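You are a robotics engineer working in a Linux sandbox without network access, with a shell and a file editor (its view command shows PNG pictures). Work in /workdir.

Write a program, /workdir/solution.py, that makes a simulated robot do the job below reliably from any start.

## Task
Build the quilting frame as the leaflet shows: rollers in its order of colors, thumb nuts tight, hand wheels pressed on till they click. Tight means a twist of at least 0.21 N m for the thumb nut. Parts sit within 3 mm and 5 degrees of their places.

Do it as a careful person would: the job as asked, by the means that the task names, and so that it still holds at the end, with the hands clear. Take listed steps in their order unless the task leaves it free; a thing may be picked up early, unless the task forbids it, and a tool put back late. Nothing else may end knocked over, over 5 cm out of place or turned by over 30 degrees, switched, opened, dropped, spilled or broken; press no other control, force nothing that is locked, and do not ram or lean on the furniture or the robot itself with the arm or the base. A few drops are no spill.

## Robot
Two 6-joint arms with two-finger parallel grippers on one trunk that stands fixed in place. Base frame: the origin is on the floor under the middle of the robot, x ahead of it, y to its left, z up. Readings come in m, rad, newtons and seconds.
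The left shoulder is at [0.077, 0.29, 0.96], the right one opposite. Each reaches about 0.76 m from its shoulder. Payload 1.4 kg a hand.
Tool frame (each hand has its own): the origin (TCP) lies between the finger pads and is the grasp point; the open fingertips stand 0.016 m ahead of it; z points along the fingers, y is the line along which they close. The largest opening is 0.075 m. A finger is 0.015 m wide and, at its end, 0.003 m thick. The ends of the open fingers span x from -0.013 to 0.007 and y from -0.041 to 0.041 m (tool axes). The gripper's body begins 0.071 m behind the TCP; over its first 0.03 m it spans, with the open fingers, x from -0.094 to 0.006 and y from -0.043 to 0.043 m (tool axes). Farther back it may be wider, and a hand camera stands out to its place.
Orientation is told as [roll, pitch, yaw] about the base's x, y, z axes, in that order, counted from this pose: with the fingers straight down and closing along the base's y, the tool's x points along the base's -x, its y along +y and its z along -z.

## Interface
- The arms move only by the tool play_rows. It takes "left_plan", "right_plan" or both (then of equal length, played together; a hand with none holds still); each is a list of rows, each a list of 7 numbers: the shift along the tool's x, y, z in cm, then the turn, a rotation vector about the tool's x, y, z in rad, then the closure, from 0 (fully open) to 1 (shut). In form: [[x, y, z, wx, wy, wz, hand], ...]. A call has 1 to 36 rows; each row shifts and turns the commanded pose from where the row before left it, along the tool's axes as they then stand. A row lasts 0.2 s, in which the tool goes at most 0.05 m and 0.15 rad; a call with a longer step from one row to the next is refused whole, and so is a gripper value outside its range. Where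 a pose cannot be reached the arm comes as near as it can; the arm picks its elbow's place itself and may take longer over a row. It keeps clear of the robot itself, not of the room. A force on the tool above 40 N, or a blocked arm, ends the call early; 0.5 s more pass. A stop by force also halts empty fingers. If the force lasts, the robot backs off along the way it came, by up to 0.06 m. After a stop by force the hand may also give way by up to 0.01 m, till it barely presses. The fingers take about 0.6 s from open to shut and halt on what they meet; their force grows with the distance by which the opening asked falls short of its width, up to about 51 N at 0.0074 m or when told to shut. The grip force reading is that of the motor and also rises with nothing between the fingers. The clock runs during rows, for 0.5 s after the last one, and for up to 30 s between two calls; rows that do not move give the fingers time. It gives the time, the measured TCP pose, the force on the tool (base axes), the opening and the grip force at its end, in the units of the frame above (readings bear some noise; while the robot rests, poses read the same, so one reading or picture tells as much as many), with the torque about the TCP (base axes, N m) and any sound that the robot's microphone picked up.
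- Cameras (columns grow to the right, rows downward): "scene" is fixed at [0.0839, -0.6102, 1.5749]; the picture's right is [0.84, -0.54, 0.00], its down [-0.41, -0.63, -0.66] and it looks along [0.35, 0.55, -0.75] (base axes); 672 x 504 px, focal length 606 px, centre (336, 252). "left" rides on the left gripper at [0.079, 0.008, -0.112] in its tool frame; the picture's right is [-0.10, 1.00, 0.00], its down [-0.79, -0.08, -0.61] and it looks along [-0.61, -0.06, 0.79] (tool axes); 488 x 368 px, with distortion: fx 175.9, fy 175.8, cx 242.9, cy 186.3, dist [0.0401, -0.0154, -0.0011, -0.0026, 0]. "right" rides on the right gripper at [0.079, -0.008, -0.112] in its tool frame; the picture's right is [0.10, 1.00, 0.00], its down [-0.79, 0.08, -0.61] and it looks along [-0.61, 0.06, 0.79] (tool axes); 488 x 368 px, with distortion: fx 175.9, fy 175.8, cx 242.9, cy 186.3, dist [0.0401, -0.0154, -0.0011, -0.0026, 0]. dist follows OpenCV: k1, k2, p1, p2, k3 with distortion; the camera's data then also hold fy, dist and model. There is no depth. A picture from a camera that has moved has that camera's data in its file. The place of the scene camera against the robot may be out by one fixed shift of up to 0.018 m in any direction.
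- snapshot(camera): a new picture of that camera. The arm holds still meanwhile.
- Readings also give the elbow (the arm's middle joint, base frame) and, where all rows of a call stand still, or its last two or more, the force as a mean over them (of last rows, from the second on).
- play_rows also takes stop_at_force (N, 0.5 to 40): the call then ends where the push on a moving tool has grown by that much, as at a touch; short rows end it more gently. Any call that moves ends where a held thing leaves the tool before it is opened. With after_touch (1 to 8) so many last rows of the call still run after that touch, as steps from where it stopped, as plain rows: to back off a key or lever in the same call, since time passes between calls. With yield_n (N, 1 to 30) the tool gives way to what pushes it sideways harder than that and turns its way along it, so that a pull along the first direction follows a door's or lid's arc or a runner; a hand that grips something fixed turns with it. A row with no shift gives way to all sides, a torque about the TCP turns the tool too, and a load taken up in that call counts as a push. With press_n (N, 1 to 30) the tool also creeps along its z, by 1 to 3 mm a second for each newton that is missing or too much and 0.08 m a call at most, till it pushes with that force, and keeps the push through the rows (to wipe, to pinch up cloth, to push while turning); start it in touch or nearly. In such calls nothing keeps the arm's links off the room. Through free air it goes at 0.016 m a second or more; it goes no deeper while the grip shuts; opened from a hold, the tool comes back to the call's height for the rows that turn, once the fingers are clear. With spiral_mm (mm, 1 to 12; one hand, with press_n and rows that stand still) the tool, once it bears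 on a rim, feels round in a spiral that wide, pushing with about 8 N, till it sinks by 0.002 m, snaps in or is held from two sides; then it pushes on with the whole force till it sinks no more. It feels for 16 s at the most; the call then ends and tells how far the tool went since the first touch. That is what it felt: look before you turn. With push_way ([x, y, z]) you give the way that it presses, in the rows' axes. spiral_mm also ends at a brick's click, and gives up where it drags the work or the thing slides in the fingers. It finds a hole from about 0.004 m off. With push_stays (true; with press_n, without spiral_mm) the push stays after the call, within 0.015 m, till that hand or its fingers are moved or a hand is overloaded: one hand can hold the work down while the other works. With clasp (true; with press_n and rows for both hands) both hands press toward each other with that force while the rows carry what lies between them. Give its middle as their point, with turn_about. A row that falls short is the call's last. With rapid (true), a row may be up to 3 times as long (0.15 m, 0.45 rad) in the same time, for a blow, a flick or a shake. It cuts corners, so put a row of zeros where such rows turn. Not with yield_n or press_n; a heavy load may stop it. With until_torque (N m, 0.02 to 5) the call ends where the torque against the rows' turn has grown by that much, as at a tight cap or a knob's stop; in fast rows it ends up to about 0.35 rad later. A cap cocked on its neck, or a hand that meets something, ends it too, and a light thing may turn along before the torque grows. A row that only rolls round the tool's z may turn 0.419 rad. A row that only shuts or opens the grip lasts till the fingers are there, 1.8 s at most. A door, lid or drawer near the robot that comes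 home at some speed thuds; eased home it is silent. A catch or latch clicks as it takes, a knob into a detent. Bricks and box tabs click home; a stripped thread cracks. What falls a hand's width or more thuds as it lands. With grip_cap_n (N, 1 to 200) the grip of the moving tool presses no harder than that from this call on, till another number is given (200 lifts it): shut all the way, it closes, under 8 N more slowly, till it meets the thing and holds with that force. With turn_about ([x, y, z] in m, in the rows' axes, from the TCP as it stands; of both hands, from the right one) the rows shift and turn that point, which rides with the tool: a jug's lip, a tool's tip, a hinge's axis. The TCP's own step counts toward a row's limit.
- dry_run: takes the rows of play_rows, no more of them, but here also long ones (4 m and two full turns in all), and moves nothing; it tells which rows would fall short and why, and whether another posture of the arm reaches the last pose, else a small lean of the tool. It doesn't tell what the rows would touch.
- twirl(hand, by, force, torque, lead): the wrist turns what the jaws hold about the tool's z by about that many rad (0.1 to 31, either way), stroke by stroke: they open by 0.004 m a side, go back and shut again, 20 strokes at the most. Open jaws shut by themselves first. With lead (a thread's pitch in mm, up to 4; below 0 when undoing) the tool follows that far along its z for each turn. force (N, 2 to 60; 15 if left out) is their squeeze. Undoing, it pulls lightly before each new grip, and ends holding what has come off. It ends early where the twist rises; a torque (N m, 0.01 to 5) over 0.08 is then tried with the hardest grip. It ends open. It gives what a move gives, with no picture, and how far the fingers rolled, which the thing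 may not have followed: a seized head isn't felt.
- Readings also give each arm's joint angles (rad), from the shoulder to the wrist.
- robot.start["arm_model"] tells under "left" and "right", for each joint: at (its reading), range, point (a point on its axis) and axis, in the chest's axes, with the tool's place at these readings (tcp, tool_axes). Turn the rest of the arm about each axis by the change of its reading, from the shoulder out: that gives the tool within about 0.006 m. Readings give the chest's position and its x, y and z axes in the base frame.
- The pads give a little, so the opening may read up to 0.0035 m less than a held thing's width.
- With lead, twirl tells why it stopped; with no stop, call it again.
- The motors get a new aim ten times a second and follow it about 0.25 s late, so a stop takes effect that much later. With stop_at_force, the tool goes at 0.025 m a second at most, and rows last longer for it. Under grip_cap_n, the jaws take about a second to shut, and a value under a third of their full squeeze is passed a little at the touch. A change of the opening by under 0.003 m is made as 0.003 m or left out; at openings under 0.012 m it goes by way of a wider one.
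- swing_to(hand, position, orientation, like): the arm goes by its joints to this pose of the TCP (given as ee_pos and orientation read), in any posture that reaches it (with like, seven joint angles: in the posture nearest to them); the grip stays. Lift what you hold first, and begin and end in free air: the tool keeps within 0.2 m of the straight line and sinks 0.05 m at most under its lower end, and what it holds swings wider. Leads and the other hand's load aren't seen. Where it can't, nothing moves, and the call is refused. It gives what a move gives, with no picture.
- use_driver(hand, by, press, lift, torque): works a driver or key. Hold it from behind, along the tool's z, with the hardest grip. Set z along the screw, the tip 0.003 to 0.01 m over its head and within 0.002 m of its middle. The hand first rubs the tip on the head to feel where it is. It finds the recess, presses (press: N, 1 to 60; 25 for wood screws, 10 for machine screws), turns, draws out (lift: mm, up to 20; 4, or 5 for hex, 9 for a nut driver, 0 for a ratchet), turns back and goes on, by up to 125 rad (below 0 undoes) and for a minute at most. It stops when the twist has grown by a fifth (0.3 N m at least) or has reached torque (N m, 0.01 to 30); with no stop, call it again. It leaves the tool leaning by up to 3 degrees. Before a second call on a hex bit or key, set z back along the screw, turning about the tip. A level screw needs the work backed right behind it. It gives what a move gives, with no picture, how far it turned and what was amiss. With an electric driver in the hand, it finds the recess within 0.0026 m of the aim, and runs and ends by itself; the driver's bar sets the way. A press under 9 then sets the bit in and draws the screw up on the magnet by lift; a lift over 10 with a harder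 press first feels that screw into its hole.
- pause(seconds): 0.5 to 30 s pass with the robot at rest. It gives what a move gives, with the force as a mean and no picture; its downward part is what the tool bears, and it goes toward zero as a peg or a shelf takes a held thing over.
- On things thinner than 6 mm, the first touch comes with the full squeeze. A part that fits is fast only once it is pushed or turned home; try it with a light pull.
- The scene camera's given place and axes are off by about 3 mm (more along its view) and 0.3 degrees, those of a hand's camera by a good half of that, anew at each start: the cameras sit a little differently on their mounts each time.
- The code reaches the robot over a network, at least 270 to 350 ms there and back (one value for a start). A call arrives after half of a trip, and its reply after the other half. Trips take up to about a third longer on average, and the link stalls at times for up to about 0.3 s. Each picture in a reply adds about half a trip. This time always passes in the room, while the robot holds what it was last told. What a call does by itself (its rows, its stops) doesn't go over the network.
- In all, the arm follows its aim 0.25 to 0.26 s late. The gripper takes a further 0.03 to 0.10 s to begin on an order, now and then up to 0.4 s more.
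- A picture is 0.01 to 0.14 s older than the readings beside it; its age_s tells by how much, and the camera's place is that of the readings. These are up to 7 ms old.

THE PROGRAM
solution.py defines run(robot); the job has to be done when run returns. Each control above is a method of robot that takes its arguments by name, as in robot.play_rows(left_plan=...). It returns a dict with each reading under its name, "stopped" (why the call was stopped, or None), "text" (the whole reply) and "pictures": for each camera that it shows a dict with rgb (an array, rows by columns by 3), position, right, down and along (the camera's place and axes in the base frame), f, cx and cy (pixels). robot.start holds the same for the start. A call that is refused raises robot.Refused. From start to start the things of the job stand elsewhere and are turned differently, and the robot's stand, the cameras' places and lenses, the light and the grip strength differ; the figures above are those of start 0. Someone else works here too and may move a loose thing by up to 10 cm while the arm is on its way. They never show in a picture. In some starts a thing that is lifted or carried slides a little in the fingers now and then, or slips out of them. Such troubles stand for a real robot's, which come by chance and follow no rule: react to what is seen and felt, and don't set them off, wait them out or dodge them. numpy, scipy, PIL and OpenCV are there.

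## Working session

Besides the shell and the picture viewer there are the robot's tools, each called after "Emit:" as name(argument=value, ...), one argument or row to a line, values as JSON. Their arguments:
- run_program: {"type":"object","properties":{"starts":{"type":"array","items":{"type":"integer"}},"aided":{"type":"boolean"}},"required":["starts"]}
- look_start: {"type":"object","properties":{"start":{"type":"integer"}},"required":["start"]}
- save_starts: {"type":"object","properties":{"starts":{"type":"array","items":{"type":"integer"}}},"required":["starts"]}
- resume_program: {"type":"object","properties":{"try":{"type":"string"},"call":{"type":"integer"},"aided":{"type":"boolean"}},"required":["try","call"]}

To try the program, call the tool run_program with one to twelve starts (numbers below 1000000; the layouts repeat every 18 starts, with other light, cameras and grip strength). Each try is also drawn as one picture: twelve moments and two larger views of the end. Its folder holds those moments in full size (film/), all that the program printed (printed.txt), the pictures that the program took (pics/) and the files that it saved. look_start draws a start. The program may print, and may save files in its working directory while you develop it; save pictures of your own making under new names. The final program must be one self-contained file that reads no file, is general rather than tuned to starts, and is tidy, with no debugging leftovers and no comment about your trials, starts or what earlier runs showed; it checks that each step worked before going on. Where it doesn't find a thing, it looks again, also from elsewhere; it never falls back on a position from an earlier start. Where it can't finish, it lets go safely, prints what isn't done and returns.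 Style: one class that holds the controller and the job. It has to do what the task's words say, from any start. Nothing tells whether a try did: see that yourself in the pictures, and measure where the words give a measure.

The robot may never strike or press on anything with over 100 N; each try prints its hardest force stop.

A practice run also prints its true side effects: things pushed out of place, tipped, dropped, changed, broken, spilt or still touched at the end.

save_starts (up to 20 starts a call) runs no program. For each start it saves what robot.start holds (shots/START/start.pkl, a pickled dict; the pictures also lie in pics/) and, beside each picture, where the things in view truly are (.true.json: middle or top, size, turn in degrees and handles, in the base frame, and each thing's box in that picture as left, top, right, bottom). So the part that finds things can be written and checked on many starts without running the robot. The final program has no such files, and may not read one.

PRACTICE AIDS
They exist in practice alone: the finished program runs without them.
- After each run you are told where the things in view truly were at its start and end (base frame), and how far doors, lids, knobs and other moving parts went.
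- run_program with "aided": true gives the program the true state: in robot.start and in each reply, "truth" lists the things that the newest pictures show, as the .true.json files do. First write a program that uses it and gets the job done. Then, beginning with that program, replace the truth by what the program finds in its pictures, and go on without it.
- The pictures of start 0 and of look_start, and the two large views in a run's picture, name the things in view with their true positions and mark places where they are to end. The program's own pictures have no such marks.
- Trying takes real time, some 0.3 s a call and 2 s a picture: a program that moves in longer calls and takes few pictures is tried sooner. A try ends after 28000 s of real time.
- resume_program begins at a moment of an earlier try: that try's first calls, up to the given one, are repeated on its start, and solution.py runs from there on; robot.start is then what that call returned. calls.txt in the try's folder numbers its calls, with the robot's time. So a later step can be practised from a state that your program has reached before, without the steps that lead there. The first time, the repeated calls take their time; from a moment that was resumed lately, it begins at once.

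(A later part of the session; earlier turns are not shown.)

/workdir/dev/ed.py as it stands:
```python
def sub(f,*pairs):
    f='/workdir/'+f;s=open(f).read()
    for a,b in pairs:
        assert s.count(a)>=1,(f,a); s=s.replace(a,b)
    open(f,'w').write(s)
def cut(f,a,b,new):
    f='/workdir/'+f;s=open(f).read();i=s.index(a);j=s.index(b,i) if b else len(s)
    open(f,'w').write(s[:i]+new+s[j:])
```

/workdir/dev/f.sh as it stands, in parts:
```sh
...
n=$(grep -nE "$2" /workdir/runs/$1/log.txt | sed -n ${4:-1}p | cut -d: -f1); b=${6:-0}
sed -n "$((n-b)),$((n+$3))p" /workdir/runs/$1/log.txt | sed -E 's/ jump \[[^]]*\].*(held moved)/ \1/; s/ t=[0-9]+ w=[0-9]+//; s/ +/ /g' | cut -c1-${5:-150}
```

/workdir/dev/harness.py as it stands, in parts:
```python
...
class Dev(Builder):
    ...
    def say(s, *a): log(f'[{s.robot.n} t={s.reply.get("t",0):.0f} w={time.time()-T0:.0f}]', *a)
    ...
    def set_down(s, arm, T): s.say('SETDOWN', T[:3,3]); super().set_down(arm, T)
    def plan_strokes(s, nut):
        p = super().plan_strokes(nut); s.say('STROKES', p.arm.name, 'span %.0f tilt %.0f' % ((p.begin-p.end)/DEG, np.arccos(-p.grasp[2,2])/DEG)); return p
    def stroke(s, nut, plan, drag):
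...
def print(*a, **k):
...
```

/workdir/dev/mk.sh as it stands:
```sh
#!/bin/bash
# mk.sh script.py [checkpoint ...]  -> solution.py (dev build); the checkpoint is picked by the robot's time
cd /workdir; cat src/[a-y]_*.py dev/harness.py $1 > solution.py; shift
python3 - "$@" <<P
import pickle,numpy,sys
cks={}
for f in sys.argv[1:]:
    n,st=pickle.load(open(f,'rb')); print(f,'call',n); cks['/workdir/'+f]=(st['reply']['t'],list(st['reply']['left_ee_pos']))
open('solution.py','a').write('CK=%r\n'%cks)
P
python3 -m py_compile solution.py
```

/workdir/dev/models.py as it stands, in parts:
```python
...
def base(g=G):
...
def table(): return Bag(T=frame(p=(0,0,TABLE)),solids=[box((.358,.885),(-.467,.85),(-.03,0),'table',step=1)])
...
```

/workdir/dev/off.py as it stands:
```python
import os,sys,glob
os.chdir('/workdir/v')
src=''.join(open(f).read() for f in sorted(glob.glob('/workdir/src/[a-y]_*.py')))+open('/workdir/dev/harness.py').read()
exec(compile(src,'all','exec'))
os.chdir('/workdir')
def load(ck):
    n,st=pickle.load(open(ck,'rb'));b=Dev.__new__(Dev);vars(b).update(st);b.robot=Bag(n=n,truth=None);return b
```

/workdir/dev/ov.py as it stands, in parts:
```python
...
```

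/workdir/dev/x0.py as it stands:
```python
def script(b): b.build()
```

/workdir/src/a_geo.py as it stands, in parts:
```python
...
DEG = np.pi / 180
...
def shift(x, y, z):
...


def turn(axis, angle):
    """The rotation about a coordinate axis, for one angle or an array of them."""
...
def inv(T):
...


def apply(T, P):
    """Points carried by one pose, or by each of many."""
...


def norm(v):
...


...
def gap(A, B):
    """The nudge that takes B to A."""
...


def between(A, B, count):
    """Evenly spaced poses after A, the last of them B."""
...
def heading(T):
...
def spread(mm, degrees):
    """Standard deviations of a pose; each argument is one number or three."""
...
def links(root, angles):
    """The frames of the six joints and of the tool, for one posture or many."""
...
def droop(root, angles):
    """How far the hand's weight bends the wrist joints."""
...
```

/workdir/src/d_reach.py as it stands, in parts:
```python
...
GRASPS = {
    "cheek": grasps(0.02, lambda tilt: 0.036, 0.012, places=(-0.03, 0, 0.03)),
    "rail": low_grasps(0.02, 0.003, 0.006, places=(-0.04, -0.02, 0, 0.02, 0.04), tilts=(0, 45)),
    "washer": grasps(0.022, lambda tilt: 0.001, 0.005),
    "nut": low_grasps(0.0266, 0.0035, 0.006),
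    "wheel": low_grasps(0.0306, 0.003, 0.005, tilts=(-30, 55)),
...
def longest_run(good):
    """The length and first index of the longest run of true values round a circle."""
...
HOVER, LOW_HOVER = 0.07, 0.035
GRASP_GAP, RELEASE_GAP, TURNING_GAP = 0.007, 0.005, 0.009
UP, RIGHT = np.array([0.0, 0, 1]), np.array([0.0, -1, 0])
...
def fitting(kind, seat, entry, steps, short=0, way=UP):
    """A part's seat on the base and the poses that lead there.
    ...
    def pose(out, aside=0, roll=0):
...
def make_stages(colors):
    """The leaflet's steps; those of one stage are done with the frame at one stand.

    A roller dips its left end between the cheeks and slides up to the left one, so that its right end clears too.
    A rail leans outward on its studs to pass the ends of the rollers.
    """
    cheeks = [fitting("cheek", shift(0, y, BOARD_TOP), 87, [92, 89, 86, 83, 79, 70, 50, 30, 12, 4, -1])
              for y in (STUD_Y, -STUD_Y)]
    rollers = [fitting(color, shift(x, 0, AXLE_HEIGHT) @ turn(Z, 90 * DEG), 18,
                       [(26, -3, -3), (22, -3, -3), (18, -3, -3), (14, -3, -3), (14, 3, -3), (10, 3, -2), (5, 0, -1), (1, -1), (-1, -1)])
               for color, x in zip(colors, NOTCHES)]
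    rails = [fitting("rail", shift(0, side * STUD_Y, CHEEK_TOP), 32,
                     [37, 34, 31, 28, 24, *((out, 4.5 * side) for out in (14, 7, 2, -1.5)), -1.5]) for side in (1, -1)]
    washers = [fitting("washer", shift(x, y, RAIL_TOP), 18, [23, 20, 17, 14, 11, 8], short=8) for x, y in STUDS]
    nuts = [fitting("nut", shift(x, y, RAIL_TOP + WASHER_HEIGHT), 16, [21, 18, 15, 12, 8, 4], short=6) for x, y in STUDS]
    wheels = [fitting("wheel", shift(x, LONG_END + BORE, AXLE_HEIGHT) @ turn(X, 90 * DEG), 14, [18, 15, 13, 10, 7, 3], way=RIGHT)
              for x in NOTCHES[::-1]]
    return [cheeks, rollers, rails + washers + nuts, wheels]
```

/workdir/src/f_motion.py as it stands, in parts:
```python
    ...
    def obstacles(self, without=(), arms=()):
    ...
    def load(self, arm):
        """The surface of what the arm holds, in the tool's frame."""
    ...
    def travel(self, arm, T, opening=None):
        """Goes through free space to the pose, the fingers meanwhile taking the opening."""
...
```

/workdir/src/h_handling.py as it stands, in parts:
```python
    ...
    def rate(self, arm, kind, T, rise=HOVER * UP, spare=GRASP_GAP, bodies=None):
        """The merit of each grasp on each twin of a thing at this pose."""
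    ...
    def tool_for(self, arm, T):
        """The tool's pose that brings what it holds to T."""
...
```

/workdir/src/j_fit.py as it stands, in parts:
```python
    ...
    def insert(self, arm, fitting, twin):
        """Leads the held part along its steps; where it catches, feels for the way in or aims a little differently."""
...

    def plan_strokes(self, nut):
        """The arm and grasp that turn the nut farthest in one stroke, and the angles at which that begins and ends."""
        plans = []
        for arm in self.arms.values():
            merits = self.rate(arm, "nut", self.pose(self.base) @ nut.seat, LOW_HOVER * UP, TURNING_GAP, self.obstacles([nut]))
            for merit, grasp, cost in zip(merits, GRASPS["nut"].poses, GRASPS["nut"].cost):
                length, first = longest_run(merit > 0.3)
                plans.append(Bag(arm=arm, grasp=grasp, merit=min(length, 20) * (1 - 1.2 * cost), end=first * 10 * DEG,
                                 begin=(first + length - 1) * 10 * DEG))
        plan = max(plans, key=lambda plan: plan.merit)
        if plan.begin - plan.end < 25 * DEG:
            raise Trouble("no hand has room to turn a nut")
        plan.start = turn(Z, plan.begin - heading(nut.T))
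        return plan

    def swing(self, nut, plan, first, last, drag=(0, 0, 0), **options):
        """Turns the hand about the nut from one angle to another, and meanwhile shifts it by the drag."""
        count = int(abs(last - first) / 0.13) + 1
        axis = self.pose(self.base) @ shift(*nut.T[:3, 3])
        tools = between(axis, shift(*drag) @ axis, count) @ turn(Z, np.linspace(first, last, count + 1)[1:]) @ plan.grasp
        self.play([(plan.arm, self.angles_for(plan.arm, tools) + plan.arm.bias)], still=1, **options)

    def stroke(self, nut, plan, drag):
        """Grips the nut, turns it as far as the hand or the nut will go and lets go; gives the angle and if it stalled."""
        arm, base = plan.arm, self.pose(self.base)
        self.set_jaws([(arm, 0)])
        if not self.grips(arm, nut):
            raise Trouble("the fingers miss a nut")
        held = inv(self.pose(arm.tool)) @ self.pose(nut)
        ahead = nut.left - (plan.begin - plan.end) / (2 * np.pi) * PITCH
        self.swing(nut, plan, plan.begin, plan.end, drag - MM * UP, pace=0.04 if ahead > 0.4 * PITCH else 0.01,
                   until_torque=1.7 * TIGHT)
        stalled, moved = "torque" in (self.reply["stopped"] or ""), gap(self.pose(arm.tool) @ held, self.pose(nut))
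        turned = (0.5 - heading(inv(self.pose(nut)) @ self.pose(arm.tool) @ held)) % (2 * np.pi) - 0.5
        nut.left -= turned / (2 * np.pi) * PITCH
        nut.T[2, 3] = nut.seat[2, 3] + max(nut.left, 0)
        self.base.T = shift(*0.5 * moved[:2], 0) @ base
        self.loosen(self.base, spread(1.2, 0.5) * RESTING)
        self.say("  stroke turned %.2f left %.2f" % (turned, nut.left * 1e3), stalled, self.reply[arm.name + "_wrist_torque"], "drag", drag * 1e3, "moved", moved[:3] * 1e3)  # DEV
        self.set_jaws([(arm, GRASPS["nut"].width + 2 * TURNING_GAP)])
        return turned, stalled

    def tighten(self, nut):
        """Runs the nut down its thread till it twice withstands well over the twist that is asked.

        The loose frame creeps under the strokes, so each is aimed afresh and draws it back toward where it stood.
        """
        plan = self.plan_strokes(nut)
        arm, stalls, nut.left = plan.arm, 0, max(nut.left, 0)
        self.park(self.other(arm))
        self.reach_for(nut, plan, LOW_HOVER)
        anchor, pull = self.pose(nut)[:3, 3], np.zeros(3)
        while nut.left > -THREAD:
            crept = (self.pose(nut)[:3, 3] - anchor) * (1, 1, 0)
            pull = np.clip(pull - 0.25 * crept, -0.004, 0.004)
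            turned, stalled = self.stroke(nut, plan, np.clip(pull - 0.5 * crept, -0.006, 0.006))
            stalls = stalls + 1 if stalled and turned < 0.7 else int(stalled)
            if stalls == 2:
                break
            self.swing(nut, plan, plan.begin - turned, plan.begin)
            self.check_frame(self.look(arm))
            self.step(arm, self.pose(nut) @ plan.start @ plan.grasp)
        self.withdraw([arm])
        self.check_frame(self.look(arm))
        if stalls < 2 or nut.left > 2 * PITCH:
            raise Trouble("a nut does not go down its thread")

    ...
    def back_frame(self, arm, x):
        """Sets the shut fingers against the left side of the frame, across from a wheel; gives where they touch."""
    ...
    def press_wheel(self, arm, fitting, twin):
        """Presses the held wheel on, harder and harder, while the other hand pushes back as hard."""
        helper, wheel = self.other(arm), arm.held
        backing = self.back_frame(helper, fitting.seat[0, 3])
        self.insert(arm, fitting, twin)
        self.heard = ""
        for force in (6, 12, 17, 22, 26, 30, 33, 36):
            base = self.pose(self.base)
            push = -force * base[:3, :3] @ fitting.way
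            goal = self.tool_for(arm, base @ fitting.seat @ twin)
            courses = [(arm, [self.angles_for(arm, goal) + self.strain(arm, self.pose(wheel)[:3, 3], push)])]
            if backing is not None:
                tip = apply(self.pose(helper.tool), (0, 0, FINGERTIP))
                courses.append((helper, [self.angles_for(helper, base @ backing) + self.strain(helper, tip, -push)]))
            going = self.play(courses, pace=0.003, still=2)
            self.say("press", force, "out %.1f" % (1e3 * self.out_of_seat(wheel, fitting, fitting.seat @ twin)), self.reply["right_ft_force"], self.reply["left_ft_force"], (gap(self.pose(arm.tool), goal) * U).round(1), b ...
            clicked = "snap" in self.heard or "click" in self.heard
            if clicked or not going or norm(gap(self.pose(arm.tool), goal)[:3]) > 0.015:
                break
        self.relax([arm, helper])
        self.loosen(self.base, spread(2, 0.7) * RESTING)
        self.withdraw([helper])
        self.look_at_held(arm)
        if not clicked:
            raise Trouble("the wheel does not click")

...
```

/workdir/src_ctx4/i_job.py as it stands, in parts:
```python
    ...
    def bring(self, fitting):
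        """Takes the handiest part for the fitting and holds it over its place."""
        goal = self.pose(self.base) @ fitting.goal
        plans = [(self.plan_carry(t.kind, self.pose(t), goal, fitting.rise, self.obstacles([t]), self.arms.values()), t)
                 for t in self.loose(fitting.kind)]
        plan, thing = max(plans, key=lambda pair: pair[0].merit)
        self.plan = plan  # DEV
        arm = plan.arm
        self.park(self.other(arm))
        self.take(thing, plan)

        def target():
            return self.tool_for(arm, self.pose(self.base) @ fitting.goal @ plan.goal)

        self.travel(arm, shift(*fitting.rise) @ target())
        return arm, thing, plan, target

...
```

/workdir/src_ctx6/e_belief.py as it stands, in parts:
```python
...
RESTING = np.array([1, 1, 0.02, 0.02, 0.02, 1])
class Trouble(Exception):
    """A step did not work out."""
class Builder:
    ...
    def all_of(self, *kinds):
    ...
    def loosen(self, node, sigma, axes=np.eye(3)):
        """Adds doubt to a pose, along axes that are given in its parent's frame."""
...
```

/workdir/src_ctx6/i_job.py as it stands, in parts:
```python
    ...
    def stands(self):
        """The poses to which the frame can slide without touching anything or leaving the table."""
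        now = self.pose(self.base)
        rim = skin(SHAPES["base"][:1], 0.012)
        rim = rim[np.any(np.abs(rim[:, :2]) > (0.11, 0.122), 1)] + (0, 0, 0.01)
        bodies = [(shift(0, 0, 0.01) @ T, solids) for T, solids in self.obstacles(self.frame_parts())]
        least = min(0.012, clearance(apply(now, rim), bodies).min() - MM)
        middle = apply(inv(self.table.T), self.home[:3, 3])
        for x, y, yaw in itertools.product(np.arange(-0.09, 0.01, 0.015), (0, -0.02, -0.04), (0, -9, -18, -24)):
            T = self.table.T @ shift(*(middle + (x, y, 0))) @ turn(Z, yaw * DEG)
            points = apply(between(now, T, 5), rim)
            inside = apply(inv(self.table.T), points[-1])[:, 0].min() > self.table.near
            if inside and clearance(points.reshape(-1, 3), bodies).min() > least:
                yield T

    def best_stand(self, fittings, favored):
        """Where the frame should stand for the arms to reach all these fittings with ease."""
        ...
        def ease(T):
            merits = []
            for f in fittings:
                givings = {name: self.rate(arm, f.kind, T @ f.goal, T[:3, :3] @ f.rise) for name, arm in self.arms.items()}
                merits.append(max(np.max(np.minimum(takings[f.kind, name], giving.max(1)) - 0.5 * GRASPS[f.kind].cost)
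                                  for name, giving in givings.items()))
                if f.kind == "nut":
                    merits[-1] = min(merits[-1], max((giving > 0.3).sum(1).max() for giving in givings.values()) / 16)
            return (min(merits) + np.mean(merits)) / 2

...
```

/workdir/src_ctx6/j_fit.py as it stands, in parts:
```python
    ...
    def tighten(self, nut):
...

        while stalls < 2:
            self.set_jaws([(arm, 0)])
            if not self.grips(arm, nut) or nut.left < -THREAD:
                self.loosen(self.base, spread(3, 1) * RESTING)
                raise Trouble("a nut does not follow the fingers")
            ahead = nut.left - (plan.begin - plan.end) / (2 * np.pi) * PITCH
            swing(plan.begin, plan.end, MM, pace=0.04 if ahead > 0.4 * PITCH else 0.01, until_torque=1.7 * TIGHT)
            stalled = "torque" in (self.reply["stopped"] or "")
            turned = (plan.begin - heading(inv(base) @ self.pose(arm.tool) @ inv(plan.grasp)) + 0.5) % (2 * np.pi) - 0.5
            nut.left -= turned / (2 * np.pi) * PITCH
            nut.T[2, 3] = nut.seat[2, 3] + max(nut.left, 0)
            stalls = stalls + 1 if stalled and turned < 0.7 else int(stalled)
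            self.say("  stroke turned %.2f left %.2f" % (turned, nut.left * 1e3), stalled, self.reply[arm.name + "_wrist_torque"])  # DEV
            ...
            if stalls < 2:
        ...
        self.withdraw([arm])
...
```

```bash
cd /workdir && n=$(grep -n "CHECKPOINT k15" runs/026_start0/log.txt | cut -d: -f1); tail -n +$n runs/026_start0/log.txt | grep -E "TAKE|SETDOWN|PRINT|press|FEEL|SEATED|PUT" | sed -E 's/ t=[0-9]+ w=[0-9]+//; s/ +/ /g' | cut -c1-190 | head -70
```

```text
[1009] PUT wheel [ 0.058 -0.111 0.067]
[1009] TAKE wheel [0.571 0.335 0.74 ] left merit 0.94 [ 5.5 0. 20.356] tilt 30
[1020] SETDOWN [0.402 0.18 0.74 ]
[1029] TAKE wheel [0.406 0.183 0.74 ] right merit 0.70 [-6.309 0. 20.121] tilt 35
PRINT Mishap: the left arm finds no free way.
[1040] SETDOWN [0.402 0.18 0.74 ]
[1048] PUT wheel [ 0.058 -0.111 0.067]
[1048] TAKE wheel [0.402 0.181 0.74 ] right merit 0.75 [-5.5 0. 20.356] tilt 30
PRINT Mishap: the left arm finds no free way.
[1058] SETDOWN [0.402 0.18 0.74 ]
[1066] PUT wheel [ 0.058 -0.111 0.067]
[1066] TAKE wheel [0.404 0.186 0.74 ] right merit 0.70 [-6.309 0. 20.121] tilt 35
PRINT Mishap: the left arm finds no free way.
[1076] SETDOWN [ 0.402 -0.12 0.74 ]
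[1084] PUT wheel [ 0.058 -0.111 0.067]
[1084] TAKE wheel [ 0.405 -0.119 0.74 ] right merit 0.75 [-5.5 0. 20.356] tilt 30
[1113] press 6 out -1.4 [5.7, -5.3, -4.4] [1.8, 6.0, -1.6] [-2.4 1.2 -1.3 -0.1 0.3 0.3] [-1.1 -0.2 0.2 -0. 0.1 -0.3]
[1114] press 12 out -3.2 [-0.3, -8.8, -1.2] [-3.9, 11.1, -0.6] [-2.8 3. -1. -0.1 0.3 0.4] [-1.7 -1.5 -0.2 -0. 0.1 -0.5]
[1115] press 17 out -4.9 [4.1, -12.7, -4.2] [5.1, 14.8, -3.2] [-2.7 4.7 -1. -0.1 0.1 0.6] [-2.5 -3. -0.1 -0. 0.1 -0.6]
[1116] press 22 out -6.2 [5.3, -15.6, -4.1] [-7.1, 19.6, 2.5] [-3.9 5.9 -1.3 -0.1 0.3 0.5] [-2.4 -4.1 -0.4 -0.1 -0.1 -0.7]
[1117] press 26 out -7.5 [-5.9, -18.5, 1.5] [5.6, 20.3, -3.3] [-4. 7.2 -1.3 -0. 0.4 0.7] [-2.9 -5.1 -0. -0.1 -0.1 -0.9]
[1123] SEATED wheel out 0.0 match 0.50 shown 38
[1123] PUT wheel [ 0. -0.111 0.067]
[1123] TAKE wheel [0.689 0.351 0.74 ] left merit 0.85 [-7.778 0. 19.263] tilt 45
[1134] SETDOWN [0.402 0.18 0.74 ]
[1142] TAKE wheel [0.4 0.18 0.74] right merit 0.75 [-5.5 0. 20.356] tilt 30
PRINT Mishap: the left arm finds no free way.
[1153] SETDOWN [0.402 0.18 0.74 ]
[1161] PUT wheel [ 0. -0.111 0.067]
[1161] TAKE wheel [0.406 0.185 0.74 ] right merit 0.70 [-6.309 0. 20.121] tilt 35
PRINT Mishap: the left arm finds no free way.
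[1171] SETDOWN [0.402 0.18 0.74 ]
[1179] PUT wheel [ 0. -0.111 0.067]
[1179] TAKE wheel [0.403 0.182 0.74 ] right merit 0.70 [-6.309 0. 20.121] tilt 35
PRINT Mishap: the left arm finds no free way.
[1189] SETDOWN [0.402 0.18 0.74 ]
[1197] PUT wheel [ 0. -0.111 0.067]
[1197] TAKE wheel [0.405 0.184 0.74 ] right merit 0.70 [-6.309 0. 20.121] tilt 35
PRINT Mishap: the left arm finds no free way.
[1207] SETDOWN [0.402 0.18 0.74 ]
[1215] PUT wheel [ 0. -0.111 0.067]
[1215] TAKE wheel [0.402 0.182 0.74 ] right merit 0.71 [-5.5 0. 20.356] tilt 30
PRINT Mishap: the left arm finds no free way.
[1225] SETDOWN [ 0.402 -0.18 0.74 ]
[1233] PUT wheel [ 0. -0.111 0.067]
[1233] TAKE wheel [ 0.404 -0.179 0.74 ] right merit 0.81 [-4.649 0. 20.459] tilt 25
PRINT The wheel catches on its way in.
[1263] FEEL [ 0.52 -111.231 67.843] [[-0.0029, 0.0125, 0.0012]]
[1264] press 6 out -1.2 [-6.5, -6.4, 3.3] [4.0, 6.5, -1.8] [-0.3 1.1 -0.3 -0.2 0.5 -0.2] [-0.2 1.6 -0.2 0.1 0.1 0.2]
[1265] press 12 out -2.2 [-4.5, -9.5, 2.3] [-0.1, 11.9, -2.9] [-0.8 2.1 -0.6 -0.1 0.2 0.1] [-0.7 0.2 -0. 0.1 0. 0. ]
[1266] press 17 out -3.7 [2.8, -14.2, -2.1] [-3.9, 16.3, -0.4] [-1.9 3.6 -0.5 -0.1 0.3 0.3] [-0.4 -1. -0.1 0.1 0.2 -0.1]
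[1267] press 22 out -4.6 [-2.1, -16.8, 1.2] [-4.8, 21.0, 2.1] [-2.1 4.4 -0.8 -0. 0.3 0.4] [-1.1 -1.9 -0.5 0.1 0.2 -0.2]
[1268] press 26 out -5.5 [3.0, -19.1, -3.2] [-6.5, 22.5, 2.5] [-2.2 5.4 -0.6 0.1 0.4 0.3] [-1.2 -2.4 -0.3 0.1 0.2 -0.3]
[1269] press 30 out -6.4 [-0.9, -22.6, -2.3] [0.8, 24.2, -0.9] [-2.3 6.2 -0.6 0. 0.2 0.4] [-2. -3.2 -0.1 0.1 0.2 -0.4]
[1270] press 33 out -7.5 [2.4, -24.4, -1.8] [-0.2, 28.0, -0.4] [-2.4 7.3 -0.6 -0. 0.2 0.5] [-2.3 -4. -0.3 -0. 0.1 -0.5]
[1276] SEATED wheel out 0.0 match 0.49 shown 37
[1276] PUT wheel [-0.058 -0.111 0.067]
[1276] TAKE wheel [0.416 0.33 0.74 ] left merit 0.94 [ 3.762 0. 20.429] tilt 20
[1288] SETDOWN [0.402 0.18 0.74 ]
[1296] TAKE wheel [0.403 0.18 0.74 ] right merit 0.70 [-6.309 0. 20.121] tilt 35
PRINT Mishap: the left arm finds no free way.
[1307] SETDOWN [0.402 0.18 0.74 ]
[1315] PUT wheel [-0.058 -0.111 0.067]
[1315] TAKE wheel [0.403 0.183 0.74 ] right merit 0.70 [-6.309 0. 20.121] tilt 35
PRINT Mishap: the left arm finds no free way.
[1325] SETDOWN [0.402 0.18 0.74 ]
[1333] PUT wheel [-0.058 -0.111 0.067]
[1333] TAKE wheel [0.404 0.184 0.74 ] right merit 0.70 [-6.309 0. 20.121] tilt 35
PRINT Mishap: the left arm finds no free way.
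[1343] SETDOWN [0.402 0.18 0.74 ]
```

```bash
cd /workdir && python3 - <<'E'
import pickle,numpy as np
np.set_printoptions(precision=3,suppress=True,linewidth=200)
rec=pickle.load(open('runs/026_start0/rec.pkl','rb'))
for n,name,kw,r in rec:
    if n in (430,431,432,433,434,435,437,438,439,443,444,445,446,447,461,463,497,498,510) and 'plant' in r:
        c,a,t=r['plant']['left']; print(n,len(kw['left_plan']),'ang',a,'cmd-ang',(c-a)*1e3//1,r['left_ft_force'],[ (k,v) for k,v in r.items() if 'reach' in k])
E
```

```text
430 4 ang [-0.59   1.148 -0.872 -0.76   0.8    0.926] cmd-ang [ -1.   2.  -3. -11.  16.   8.] [3.7, -2.9, 1.8] []
431 10 ang [-0.59   1.164 -0.855 -0.796  0.802  0.927] cmd-ang [ 0.  0.  6. -7. 15.  7.] [-1.3, 1.0, 0.9] []
432 3 ang [-0.59   1.165 -0.856 -0.79   0.81   0.928] cmd-ang [  0.  -1.   8. -13.   6.   5.] [2.3, -2.1, 2.3] []
433 16 ang [-0.235  1.169 -0.859 -0.776 -0.826 -0.842] cmd-ang [  2. -10.  16. -23. -45. -24.] [3.0, -1.2, 0.3] []
434 3 ang [-0.234  1.164 -0.841 -0.809 -0.861 -0.853] cmd-ang [  1.  -5.  -2.  10. -10. -13.] [-1.8, 0.8, -1.9] []
435 17 ang [-0.583  1.144 -0.821 -0.825  0.79   0.906] cmd-ang [ 0.  3. -5. 16. 14. 12.] [-7.1, 6.8, 0.4] []
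437 4 ang [-0.581  1.159 -0.851 -0.805  0.797  0.906] cmd-ang [  0.  -6.  13.  -4.  12. -17.] [-8.1, 6.3, 0.2] []
438 3 ang [-0.583  1.156 -0.844 -0.806  0.802  0.904] cmd-ang [  1.  -3.   6.  -3.   6. -15.] [0.4, 0.3, 2.2] []
439 16 ang [-0.232  1.187 -0.888 -0.76  -0.839 -0.852] cmd-ang [  1.  -8.   5. -10. -38. -33.] [4.7, 0.8, -3.7] []
443 6 ang [-0.576  1.147 -0.825 -0.839  0.789  0.872] cmd-ang [  3.  -4.   6. -19.   8. -13.] [-7.1, 4.6, -0.1] []
444 3 ang [-0.574  1.145 -0.817 -0.846  0.793  0.87 ] cmd-ang [  2.  -2.  -1. -13.   4. -10.] [-4.2, 1.2, -0.4] []
445 16 ang [-0.228  1.224 -0.949 -0.696 -0.838 -0.874] cmd-ang [  1. -15.   6. -29. -47. -33.] [4.5, -1.1, -3.9] []
446 3 ang [-0.227  1.21  -0.933 -0.732 -0.871 -0.897] cmd-ang [ -1.  -1. -10.   7. -14. -10.] [8.8, -1.5, -0.9] []
447 17 ang [-0.571  1.113 -0.749 -0.906  0.77   0.849] cmd-ang [ -2.   5. -12.  28.  17.  21.] [-4.9, 5.0, 0.9] []
461 5 ang [-0.577  1.144 -0.809 -0.864  0.773  0.859] cmd-ang [ 0.  2. -2.  5. 12.  4.] [-8.6, 6.7, -0.5] []
463 16 ang [-0.237  1.259 -1.003 -0.665 -0.836 -0.89 ] cmd-ang [ -2. -21.  -2. -11. -52. -31.] [11.2, -0.8, -7.4] []
497 3 ang [-0.567  1.111 -0.748 -0.919  0.77   0.849] cmd-ang [  0. -10.  18.   5.  10.   5.] [-2.6, 2.8, -0.2] []
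498 15 ang [-0.235  1.039 -0.594 -1.072 -0.758 -0.653] cmd-ang [ -2.   2.   5.  20. -37. -52.] [-6.3, 3.0, 2.0] []
510 15 ang [-0.238  1.056 -0.608 -1.076 -0.742 -0.645] cmd-ang [ -2.  -8.  18.   2. -43. -40.] [-6.7, 3.7, -1.4] []
```

```bash
cd /workdir && cat > dev/q5.py <<'E'
exec(open('/workdir/dev/off.py').read())
b=load('runs/026_start0/ck_k12.pkl'); arm=b.arms['left']
print(arm.joints.T/DEG, gap(arm.root.T,arm.foot)*U)
rec=pickle.load(open('runs/026_start0/rec.pkl','rb'))
g=GRASPS['nut'].poses[-1]; P=inv(g)[:3,3]
for n,name,kw,r in rec:
    if n in (431,432,433,434,437,438,439,440,443,444,445,446,461,462,463,464,497,498,499) and 'plant' in r:
        c,a,t=r['plant']['left']
        f=lambda q: apply(links(arm.root.T,q+arm.joints.T+droop(arm.foot,q))[-1],P)*1e3
        print(n,'cmd',f(c).round(1),'meas',f(a).round(1),[t['centre'] for t in r.get('truth',[]) if 'nut' in t['name'] and t['centre'][2]>.8])
E
python3 dev/q5.py
```

```text
[-0.129  1.081 -0.651 -2.944  1.578 -1.476] [-17.069  -4.618  -0.061   0.06   -0.837  -0.178]
431 cmd [603.7  47.4 832.1] meas [603.1  44.9 833. ] [[0.603, 0.05, 0.843]]
432 cmd [603.7  47.4 832.1] meas [602.5  47.1 832.9] [[0.603, 0.05, 0.843]]
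433 cmd [602.   48.9 832.6] meas [602.   54.2 826.6] [[0.607, 0.054, 0.843]]
434 cmd [602.   48.9 832.6] meas [603.1  48.9 829.6] [[0.607, 0.054, 0.843]]
437 cmd [604.5  53.1 834.8] meas [606.   49.2 835.1] [[0.607, 0.054, 0.843]]
438 cmd [604.5  53.1 834.8] meas [604.9  49.9 834.9] [[0.607, 0.053, 0.843]]
439 cmd [603.2  49.1 832.5] meas [602.7  53.4 825.9] [[0.611, 0.054, 0.844]]
440 cmd [603.2  49.1 832.5] meas [606.2  50.  833.6] [[0.611, 0.055, 0.843]]
443 cmd [611.5  53.7 837.5] meas [608.3  51.2 835.1] [[0.611, 0.055, 0.843]]
444 cmd [611.5  53.7 837.5] meas [608.6  52.9 834.8] [[0.611, 0.055, 0.843]]
445 cmd [604.6  50.3 832.3] meas [600.1  57.3 819.8] [[0.614, 0.052, 0.848]]
446 cmd [604.6  50.3 832.3] meas [604.7  52.3 828. ] [[0.613, 0.057, 0.843]]
461 cmd [608.4  50.3 832. ] meas [608.6  47.4 832.3] [[0.615, 0.054, 0.842]]
462 cmd [608.4  50.3 832. ] meas [608.6  47.6 831.9] [[0.615, 0.054, 0.842]]
463 cmd [601.6  44.  832.5] meas [599.6  53.  814.5] [[0.617, 0.048, 0.849]]
464 cmd [601.6  44.  832.5] meas [611.8  44.  832.4] [[0.619, 0.05, 0.842]]
497 cmd [608.6  56.5 835.1] meas [611.9  52.6 835.9] [[0.617, 0.057, 0.842]]
498 cmd [605.4  53.5 831.1] meas [612.5  57.1 834.1] [[0.616, 0.057, 0.841]]
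499 cmd [605.4  53.5 831.1] meas [608.8  53.5 834.1] [[0.616, 0.057, 0.841]]
```

```bash
cd /workdir && python3 - <<'E'
import pickle,numpy as np
rec=pickle.load(open('runs/026_start0/rec.pkl','rb'))
for n,name,kw,r in rec:
    if n in (433,439,444,445,446,462,463,464,498) and 'plant' in r:
        print(n,r['left_opening'],r['left_wrist_torque'],[(t['centre'],t['yaw'],t['tilt'],t['foot_top_z']) for t in r.get('truth',[]) if 'base' in t['name'] or 'nut' in t['name'] and t['centre'][2]>.8])
E
python3 dev/ov.py 026_start0 2 200 100 600 480 1 436 448 466 501
```

```text
433 0.0258 [0.18, 0.34, 0.15] [([0.498, -0.03, 0.792], -99.0, 0, [0.74, 0.845]), ([0.607, 0.054, 0.843], -93.0, 0, [0.835, 0.852])]
439 0.0253 [-0.24, 0.19, 0.13] [([0.501, -0.027, 0.793], -100.0, 0, [0.74, 0.846]), ([0.611, 0.054, 0.844], 172.0, 0, [0.835, 0.852])]
444 0.0267 [-0.06, -0.04, 0.07] [([0.501, -0.027, 0.792], -100.0, 0, [0.74, 0.845]), ([0.611, 0.055, 0.843], -156.0, 0, [0.834, 0.851])]
445 0.0266 [-0.05, 0.3, 0.08] [([0.503, -0.026, 0.795], -102.0, 1, [0.74, 0.851]), ([0.614, 0.052, 0.848], 96.0, 1, [0.839, 0.857])]
446 0.0446 [0.05, 0.09, 0.08] [([0.503, -0.024, 0.792], -101.0, 0, [0.74, 0.845]), ([0.613, 0.057, 0.843], 95.0, 0, [0.834, 0.851])]
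462 0.0269 [-0.16, 0.0, -0.03] [([0.504, -0.025, 0.792], -101.0, 0, [0.74, 0.845]), ([0.615, 0.054, 0.842], 30.0, 0, [0.834, 0.851])]
463 0.0269 [-0.05, 0.25, 0.11] [([0.505, -0.028, 0.796], -103.0, 2, [0.739, 0.853]), ([0.617, 0.048, 0.849], -77.0, 2, [0.84, 0.858])]
464 0.045 [0.04, 0.02, 0.07] [([0.506, -0.027, 0.792], -103.0, 0, [0.74, 0.845]), ([0.619, 0.05, 0.842], -77.0, 0, [0.834, 0.851])]
498 0.0261 [-0.05, 0.49, 0.17] [([0.506, -0.023, 0.792], -101.0, 0, [0.74, 0.845]), ([0.616, 0.057, 0.841], 56.0, 0, [0.833, 0.85])]
```

View /workdir/v/a.png

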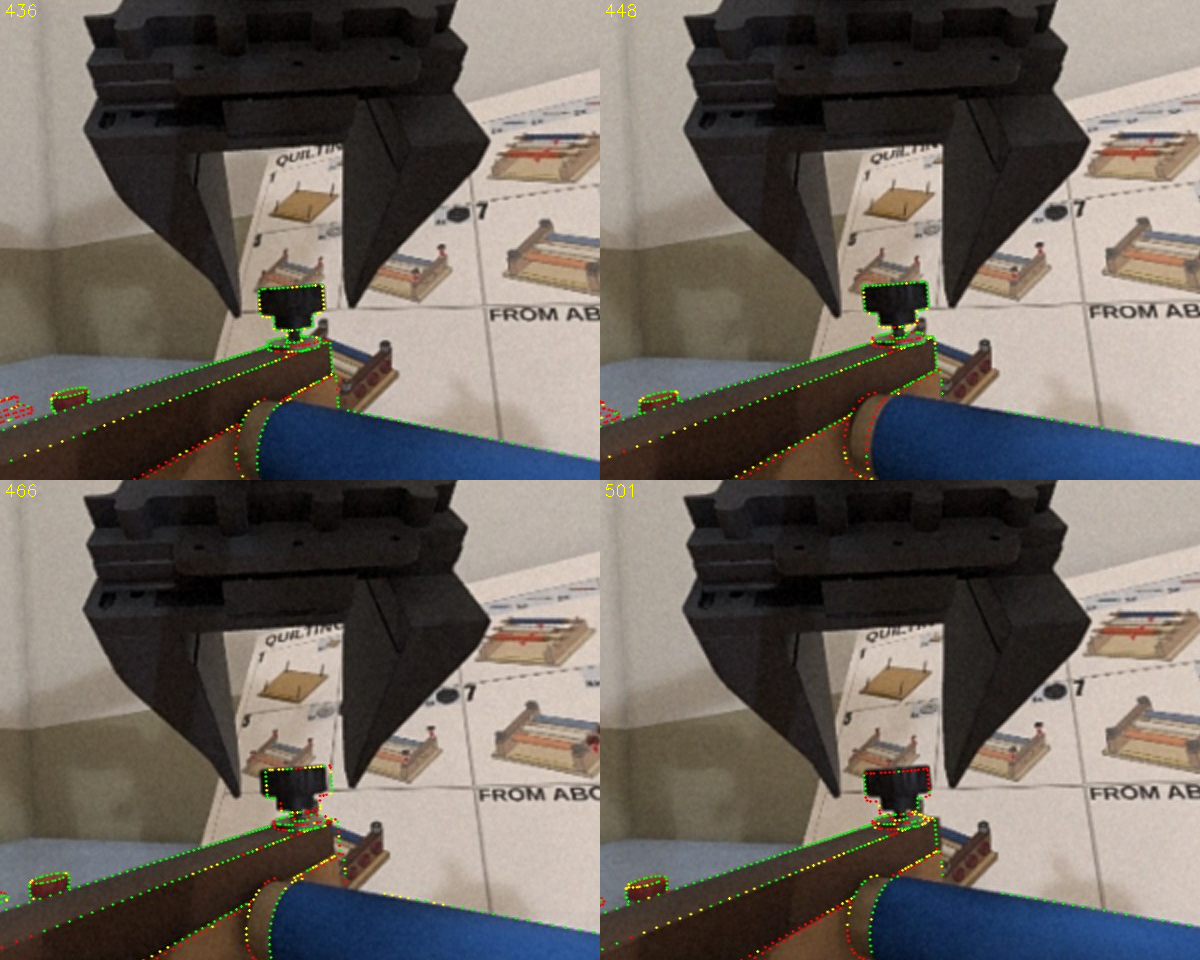

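```bash
cd /workdir && python3 - <<'E'
import sys; sys.path.insert(0,'dev')
from ed import *
sub('src/d_reach.py',('return [cheeks, rollers, rails + washers + nuts, wheels]','return [cheeks, rollers, rails + washers, nuts[::2], nuts[1::2], wheels]'))
sub('src/i_job.py',
('itertools.product(np.arange(-0.09, 0.01, 0.015), (0, -0.02, -0.04), (0, -9, -18, -24))','itertools.product(np.arange(-0.09, 0.01, 0.015), (0.02, 0, -0.02, -0.04, -0.07, -0.1),\n                                           (26, 18, 9, 0, -9, -18, -24))'),
('points = apply(between(now, T, 5), rim)','points = apply(between(now, T, 7), rim)'),
('''                    merits[-1] = min(merits[-1], max((giving > 0.3).sum(1).max() for giving in givings.values()) / 16)
''','''                    merits[-1] = min(2 * merits[-1], self.plan_strokes(T @ f.seat).merit)
'''))
cut('src/j_fit.py','    def plan_strokes(self','    def swing(self','''    def plan_strokes(self, seat, bodies=None):
        """The arm and grasp that turn a nut best, and the angles at which a stroke begins and ends."""
        plans = []
        for arm in self.arms.values():
            merits = self.rate(arm, "nut", seat, LOW_HOVER * UP, TURNING_GAP, bodies)
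            for merit, grasp, cost in zip(merits, GRASPS["nut"].poses, GRASPS["nut"].cost):
                length, first = longest_run(merit > 0.55)
                plans.append(Bag(arm=arm, grasp=grasp, merit=min(length / 18, 1) * (1 - 2 * cost), end=first * 10 * DEG,
                                 begin=(first + length - 1) * 10 * DEG))
        return max(plans, key=lambda plan: plan.merit)

''')
sub('src/j_fit.py',
('''        plan = self.plan_strokes(nut)
        arm, stalls''','''        plan = self.plan_strokes(self.pose(self.base) @ nut.seat, self.obstacles([nut]))
        if plan.begin - plan.end < 35 * DEG:
            raise Trouble("no hand has room to turn a nut")
        plan.start = turn(Z, plan.begin - heading(nut.T))
        arm, stalls'''),
('arm, base = plan.arm, self.pose(self.base)\n','arm = plan.arm\n'),
('''        stalled, moved = "torque" in (self.reply["stopped"] or ""), gap(self.pose(arm.tool) @ held, self.pose(nut))
''','''        stalled = "torque" in (self.reply["stopped"] or "")
        moved = gap(self.pose(arm.tool) @ held, self.pose(nut))  # DEV
'''),
('''        self.base.T = shift(*0.5 * moved[:2], 0) @ base
        self.loosen(self.base, spread(1.2, 0.5) * RESTING)
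''','''        self.loosen(self.base, spread(2, 0.7) * RESTING)
'''),
('''-0.004, 0.004)''','''-0.003, 0.003)'''),('''-0.006, 0.006))''','''-0.005, 0.005))'''),
('''        backing = self.back_frame(helper, fitting.seat[0, 3])
''','''        self.travel(arm, self.tool_for(arm, self.pose(self.base) @ fitting.approach[0] @ twin))
        backing = self.back_frame(helper, fitting.seat[0, 3])
'''),
('for force in (6, 12, 17, 22, 26, 30, 33, 36):','for force in (8, 15, 21, 27, 32, 36, 40, 43, 46, 49, 52):'),
('norm(gap(self.pose(arm.tool), goal)[:3]) > 0.015','norm(gap(self.pose(arm.tool), goal)[:3]) > 0.02'))
sub('dev/harness.py',('''    def plan_strokes(s, nut):
        p = super().plan_strokes(nut); s.say(''','''    def plan_strokes(s, seat, bodies=None):
        p = super().plan_strokes(seat, bodies)
        if not bodies: return p
        s.say('''))
E
cat > dev/q6.py <<'E'
exec(open('/workdir/dev/off.py').read())
for run in sys.argv[1:]:
    b=load(f'runs/{run}/ck_k11.pkl'); b.stages=make_stages(('orange','white','blue'))
    for st in b.stages[3:]:
        t=time.time(); T=b.best_stand(st, b.home if st is b.stages[-1] else b.pose(b.base)); b.base.T=T
        print(run,T[:2,3],round(heading(T)/DEG),'%.2f'%max(m for m,_ in b.options),len(b.options),'%.1fs'%(time.time()-t),[(p.arm.name,round((p.begin-p.end)/DEG),round(np.arccos(-p.grasp[2,2])/DEG)) for p in [Builder.plan_strokes(b,T@f.seat,b.obstacles()) for f in st if f.kind=='nut']])
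E
python3 dev/q6.py 024_start0 024_start13 024_start8
```

```text
024_start0 [ 0.495 -0.036] -9 0.51 100 4.3s [('left', 90, 50), ('left', 230, 0)]
024_start0 [ 0.495 -0.036] -9 0.69 100 4.1s [('right', 130, 40), ('right', 230, 0)]
024_start0 [ 0.548 -0.019] 4 0.39 100 2.4s []
024_start13 [ 0.51  -0.013] -11 0.54 75 3.2s [('left', 90, 45), ('left', 220, 0)]
024_start13 [ 0.52  -0.083] -25 0.67 75 3.2s [('right', 150, 25), ('right', 220, 0)]
024_start13 [ 0.536 -0.013] -5 0.40 75 2.1s []
024_start8 [ 0.469 -0.011] 0 0.66 92 3.9s [('left', 120, 40), ('left', 230, 0)]
024_start8 [ 0.508 -0.114] -25 0.75 92 3.7s [('right', 170, 10), ('right', 230, 0)]
024_start8 [ 0.54  -0.014] -3 0.39 92 2.3s []
```

```bash
cd /workdir && cat > dev/q6.py <<'E'
exec(open('/workdir/dev/off.py').read())
for run in sys.argv[1:]:
    b=load(f'runs/{run}/ck_k11.pkl'); b.stages=make_stages(('orange','white','blue'))
    print(run,[ (t.kind,t.T[:2,3]) for t in b.all_of('cradle','base','leaflet')], b.table.near)
    S=list(b.stands())
    for st in b.stages[3:5]:
        R=sorted([(Builder.plan_strokes(b,T@st[0].seat).merit,i) for i,T in enumerate(S)])[::-1]
        for m,i in R[:4]:
            T=S[i]; print('  %.2f'%m,T[:2,3],round(heading(T)/DEG),[(p.arm.name,round((p.begin-p.end)/DEG),round(np.arccos(-p.grasp[2,2])/DEG)) for p in [Builder.plan_strokes(b,T@f.seat) for f in st]])
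E
python3 dev/q6.py 024_start0 024_start13
```

```text
024_start0 [('base', array([ 0.495, -0.036])), ('leaflet', array([ 0.695, -0.019])), ('cradle', array([0.558, 0.204]))] 0.35709314160410244
  0.55 [ 0.503 -0.039] 18 [('left', 120, 40), ('left', 230, 0)]
  0.50 [ 0.518 -0.059] 26 [('left', 110, 40), ('right', 230, 0)]
  0.50 [ 0.488 -0.039] 9 [('left', 110, 40), ('left', 230, 0)]
  0.50 [ 0.473 -0.019] 0 [('left', 110, 40), ('left', 230, 0)]
  0.77 [ 0.503 -0.119] -18 [('right', 150, 30), ('right', 230, 0)]
  0.75 [ 0.518 -0.119] -24 [('right', 140, 25), ('right', 230, 0)]
  0.72 [ 0.503 -0.089] -18 [('right', 140, 30), ('right', 220, 0)]
  0.72 [ 0.488 -0.119] -9 [('right', 140, 30), ('right', 230, 0)]
024_start13 [('base', array([ 0.51 , -0.013])), ('leaflet', array([ 0.691, -0.074])), ('cradle', array([0.57 , 0.228]))] 0.3637937395491547
  0.63 [ 0.52  -0.033] 25 [('left', 130, 35), ('left', 220, 0)]
  0.59 [ 0.52  -0.053] 25 [('left', 120, 35), ('left', 220, 0)]
  0.59 [ 0.521 -0.013] 17 [('left', 120, 35), ('left', 230, 0)]
  0.55 [ 0.52  -0.083] 25 [('left', 120, 40), ('right', 230, 0)]
  0.81 [ 0.519 -0.113] -25 [('right', 160, 30), ('right', 230, 0)]
  0.80 [ 0.52  -0.083] -25 [('right', 150, 25), ('right', 220, 0)]
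  0.72 [ 0.519 -0.113] -19 [('right', 150, 35), ('right', 230, 0)]
  0.72 [ 0.52  -0.053] -25 [('right', 140, 30), ('right', 230, 0)]
```

```bash
cd /workdir && python3 - <<'E'
import sys; sys.path.insert(0,'dev')
from ed import *
sub('src/i_job.py',('min(2 * merits[-1], self.plan_strokes(T @ f.seat).merit)','min(3 * merits[-1], 2 * self.plan_strokes(T @ f.seat).merit)'))
E
cat > dev/q6.py <<'E'
exec(open('/workdir/dev/off.py').read())
for run in sys.argv[1:]:
    b=load(f'runs/{run}/ck_k11.pkl'); b.stages=make_stages(('orange','white','blue'))
    for st in b.stages[3:]:
        t=time.time(); T=b.best_stand(st, b.home if st is b.stages[-1] else b.pose(b.base)); b.base.T=T
        print(run,T[:2,3],round(heading(T)/DEG),'%.2f'%max(m for m,_ in b.options),len(b.options),'%.1fs'%(time.time()-t),[(p.arm.name,round((p.begin-p.end)/DEG),round(np.arccos(-p.grasp[2,2])/DEG)) for p in [Builder.plan_strokes(b,T@f.seat,b.obstacles()) for f in st if f.kind=='nut']])
E
python3 dev/q6.py 024_start0 024_start13 024_start8
```

```text
024_start0 [ 0.503 -0.039] 18 1.13 100 4.1s [('left', 120, 40), ('left', 230, 0)]
024_start0 [ 0.503 -0.119] -18 1.40 100 4.1s [('right', 150, 30), ('right', 230, 0)]
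024_start0 [ 0.548 -0.019] 4 0.39 100 2.4s []
024_start13 [ 0.52  -0.033] 25 1.22 75 3.1s [('left', 130, 35), ('left', 220, 0)]
024_start13 [ 0.519 -0.113] -25 1.43 75 3.1s [('right', 160, 30), ('right', 230, 0)]
024_start13 [ 0.536 -0.013] -5 0.40 75 2.0s []
024_start8 [ 0.469 -0.011] 0 1.32 92 3.9s [('left', 120, 40), ('left', 230, 0)]
024_start8 [ 0.508 -0.114] -25 1.74 92 4.1s [('right', 170, 10), ('right', 230, 0)]
024_start8 [ 0.54  -0.014] -3 0.39 92 2.3s []
```

```bash
cd /workdir && dev/mk.sh dev/x0.py
```

```text
(no output)
```

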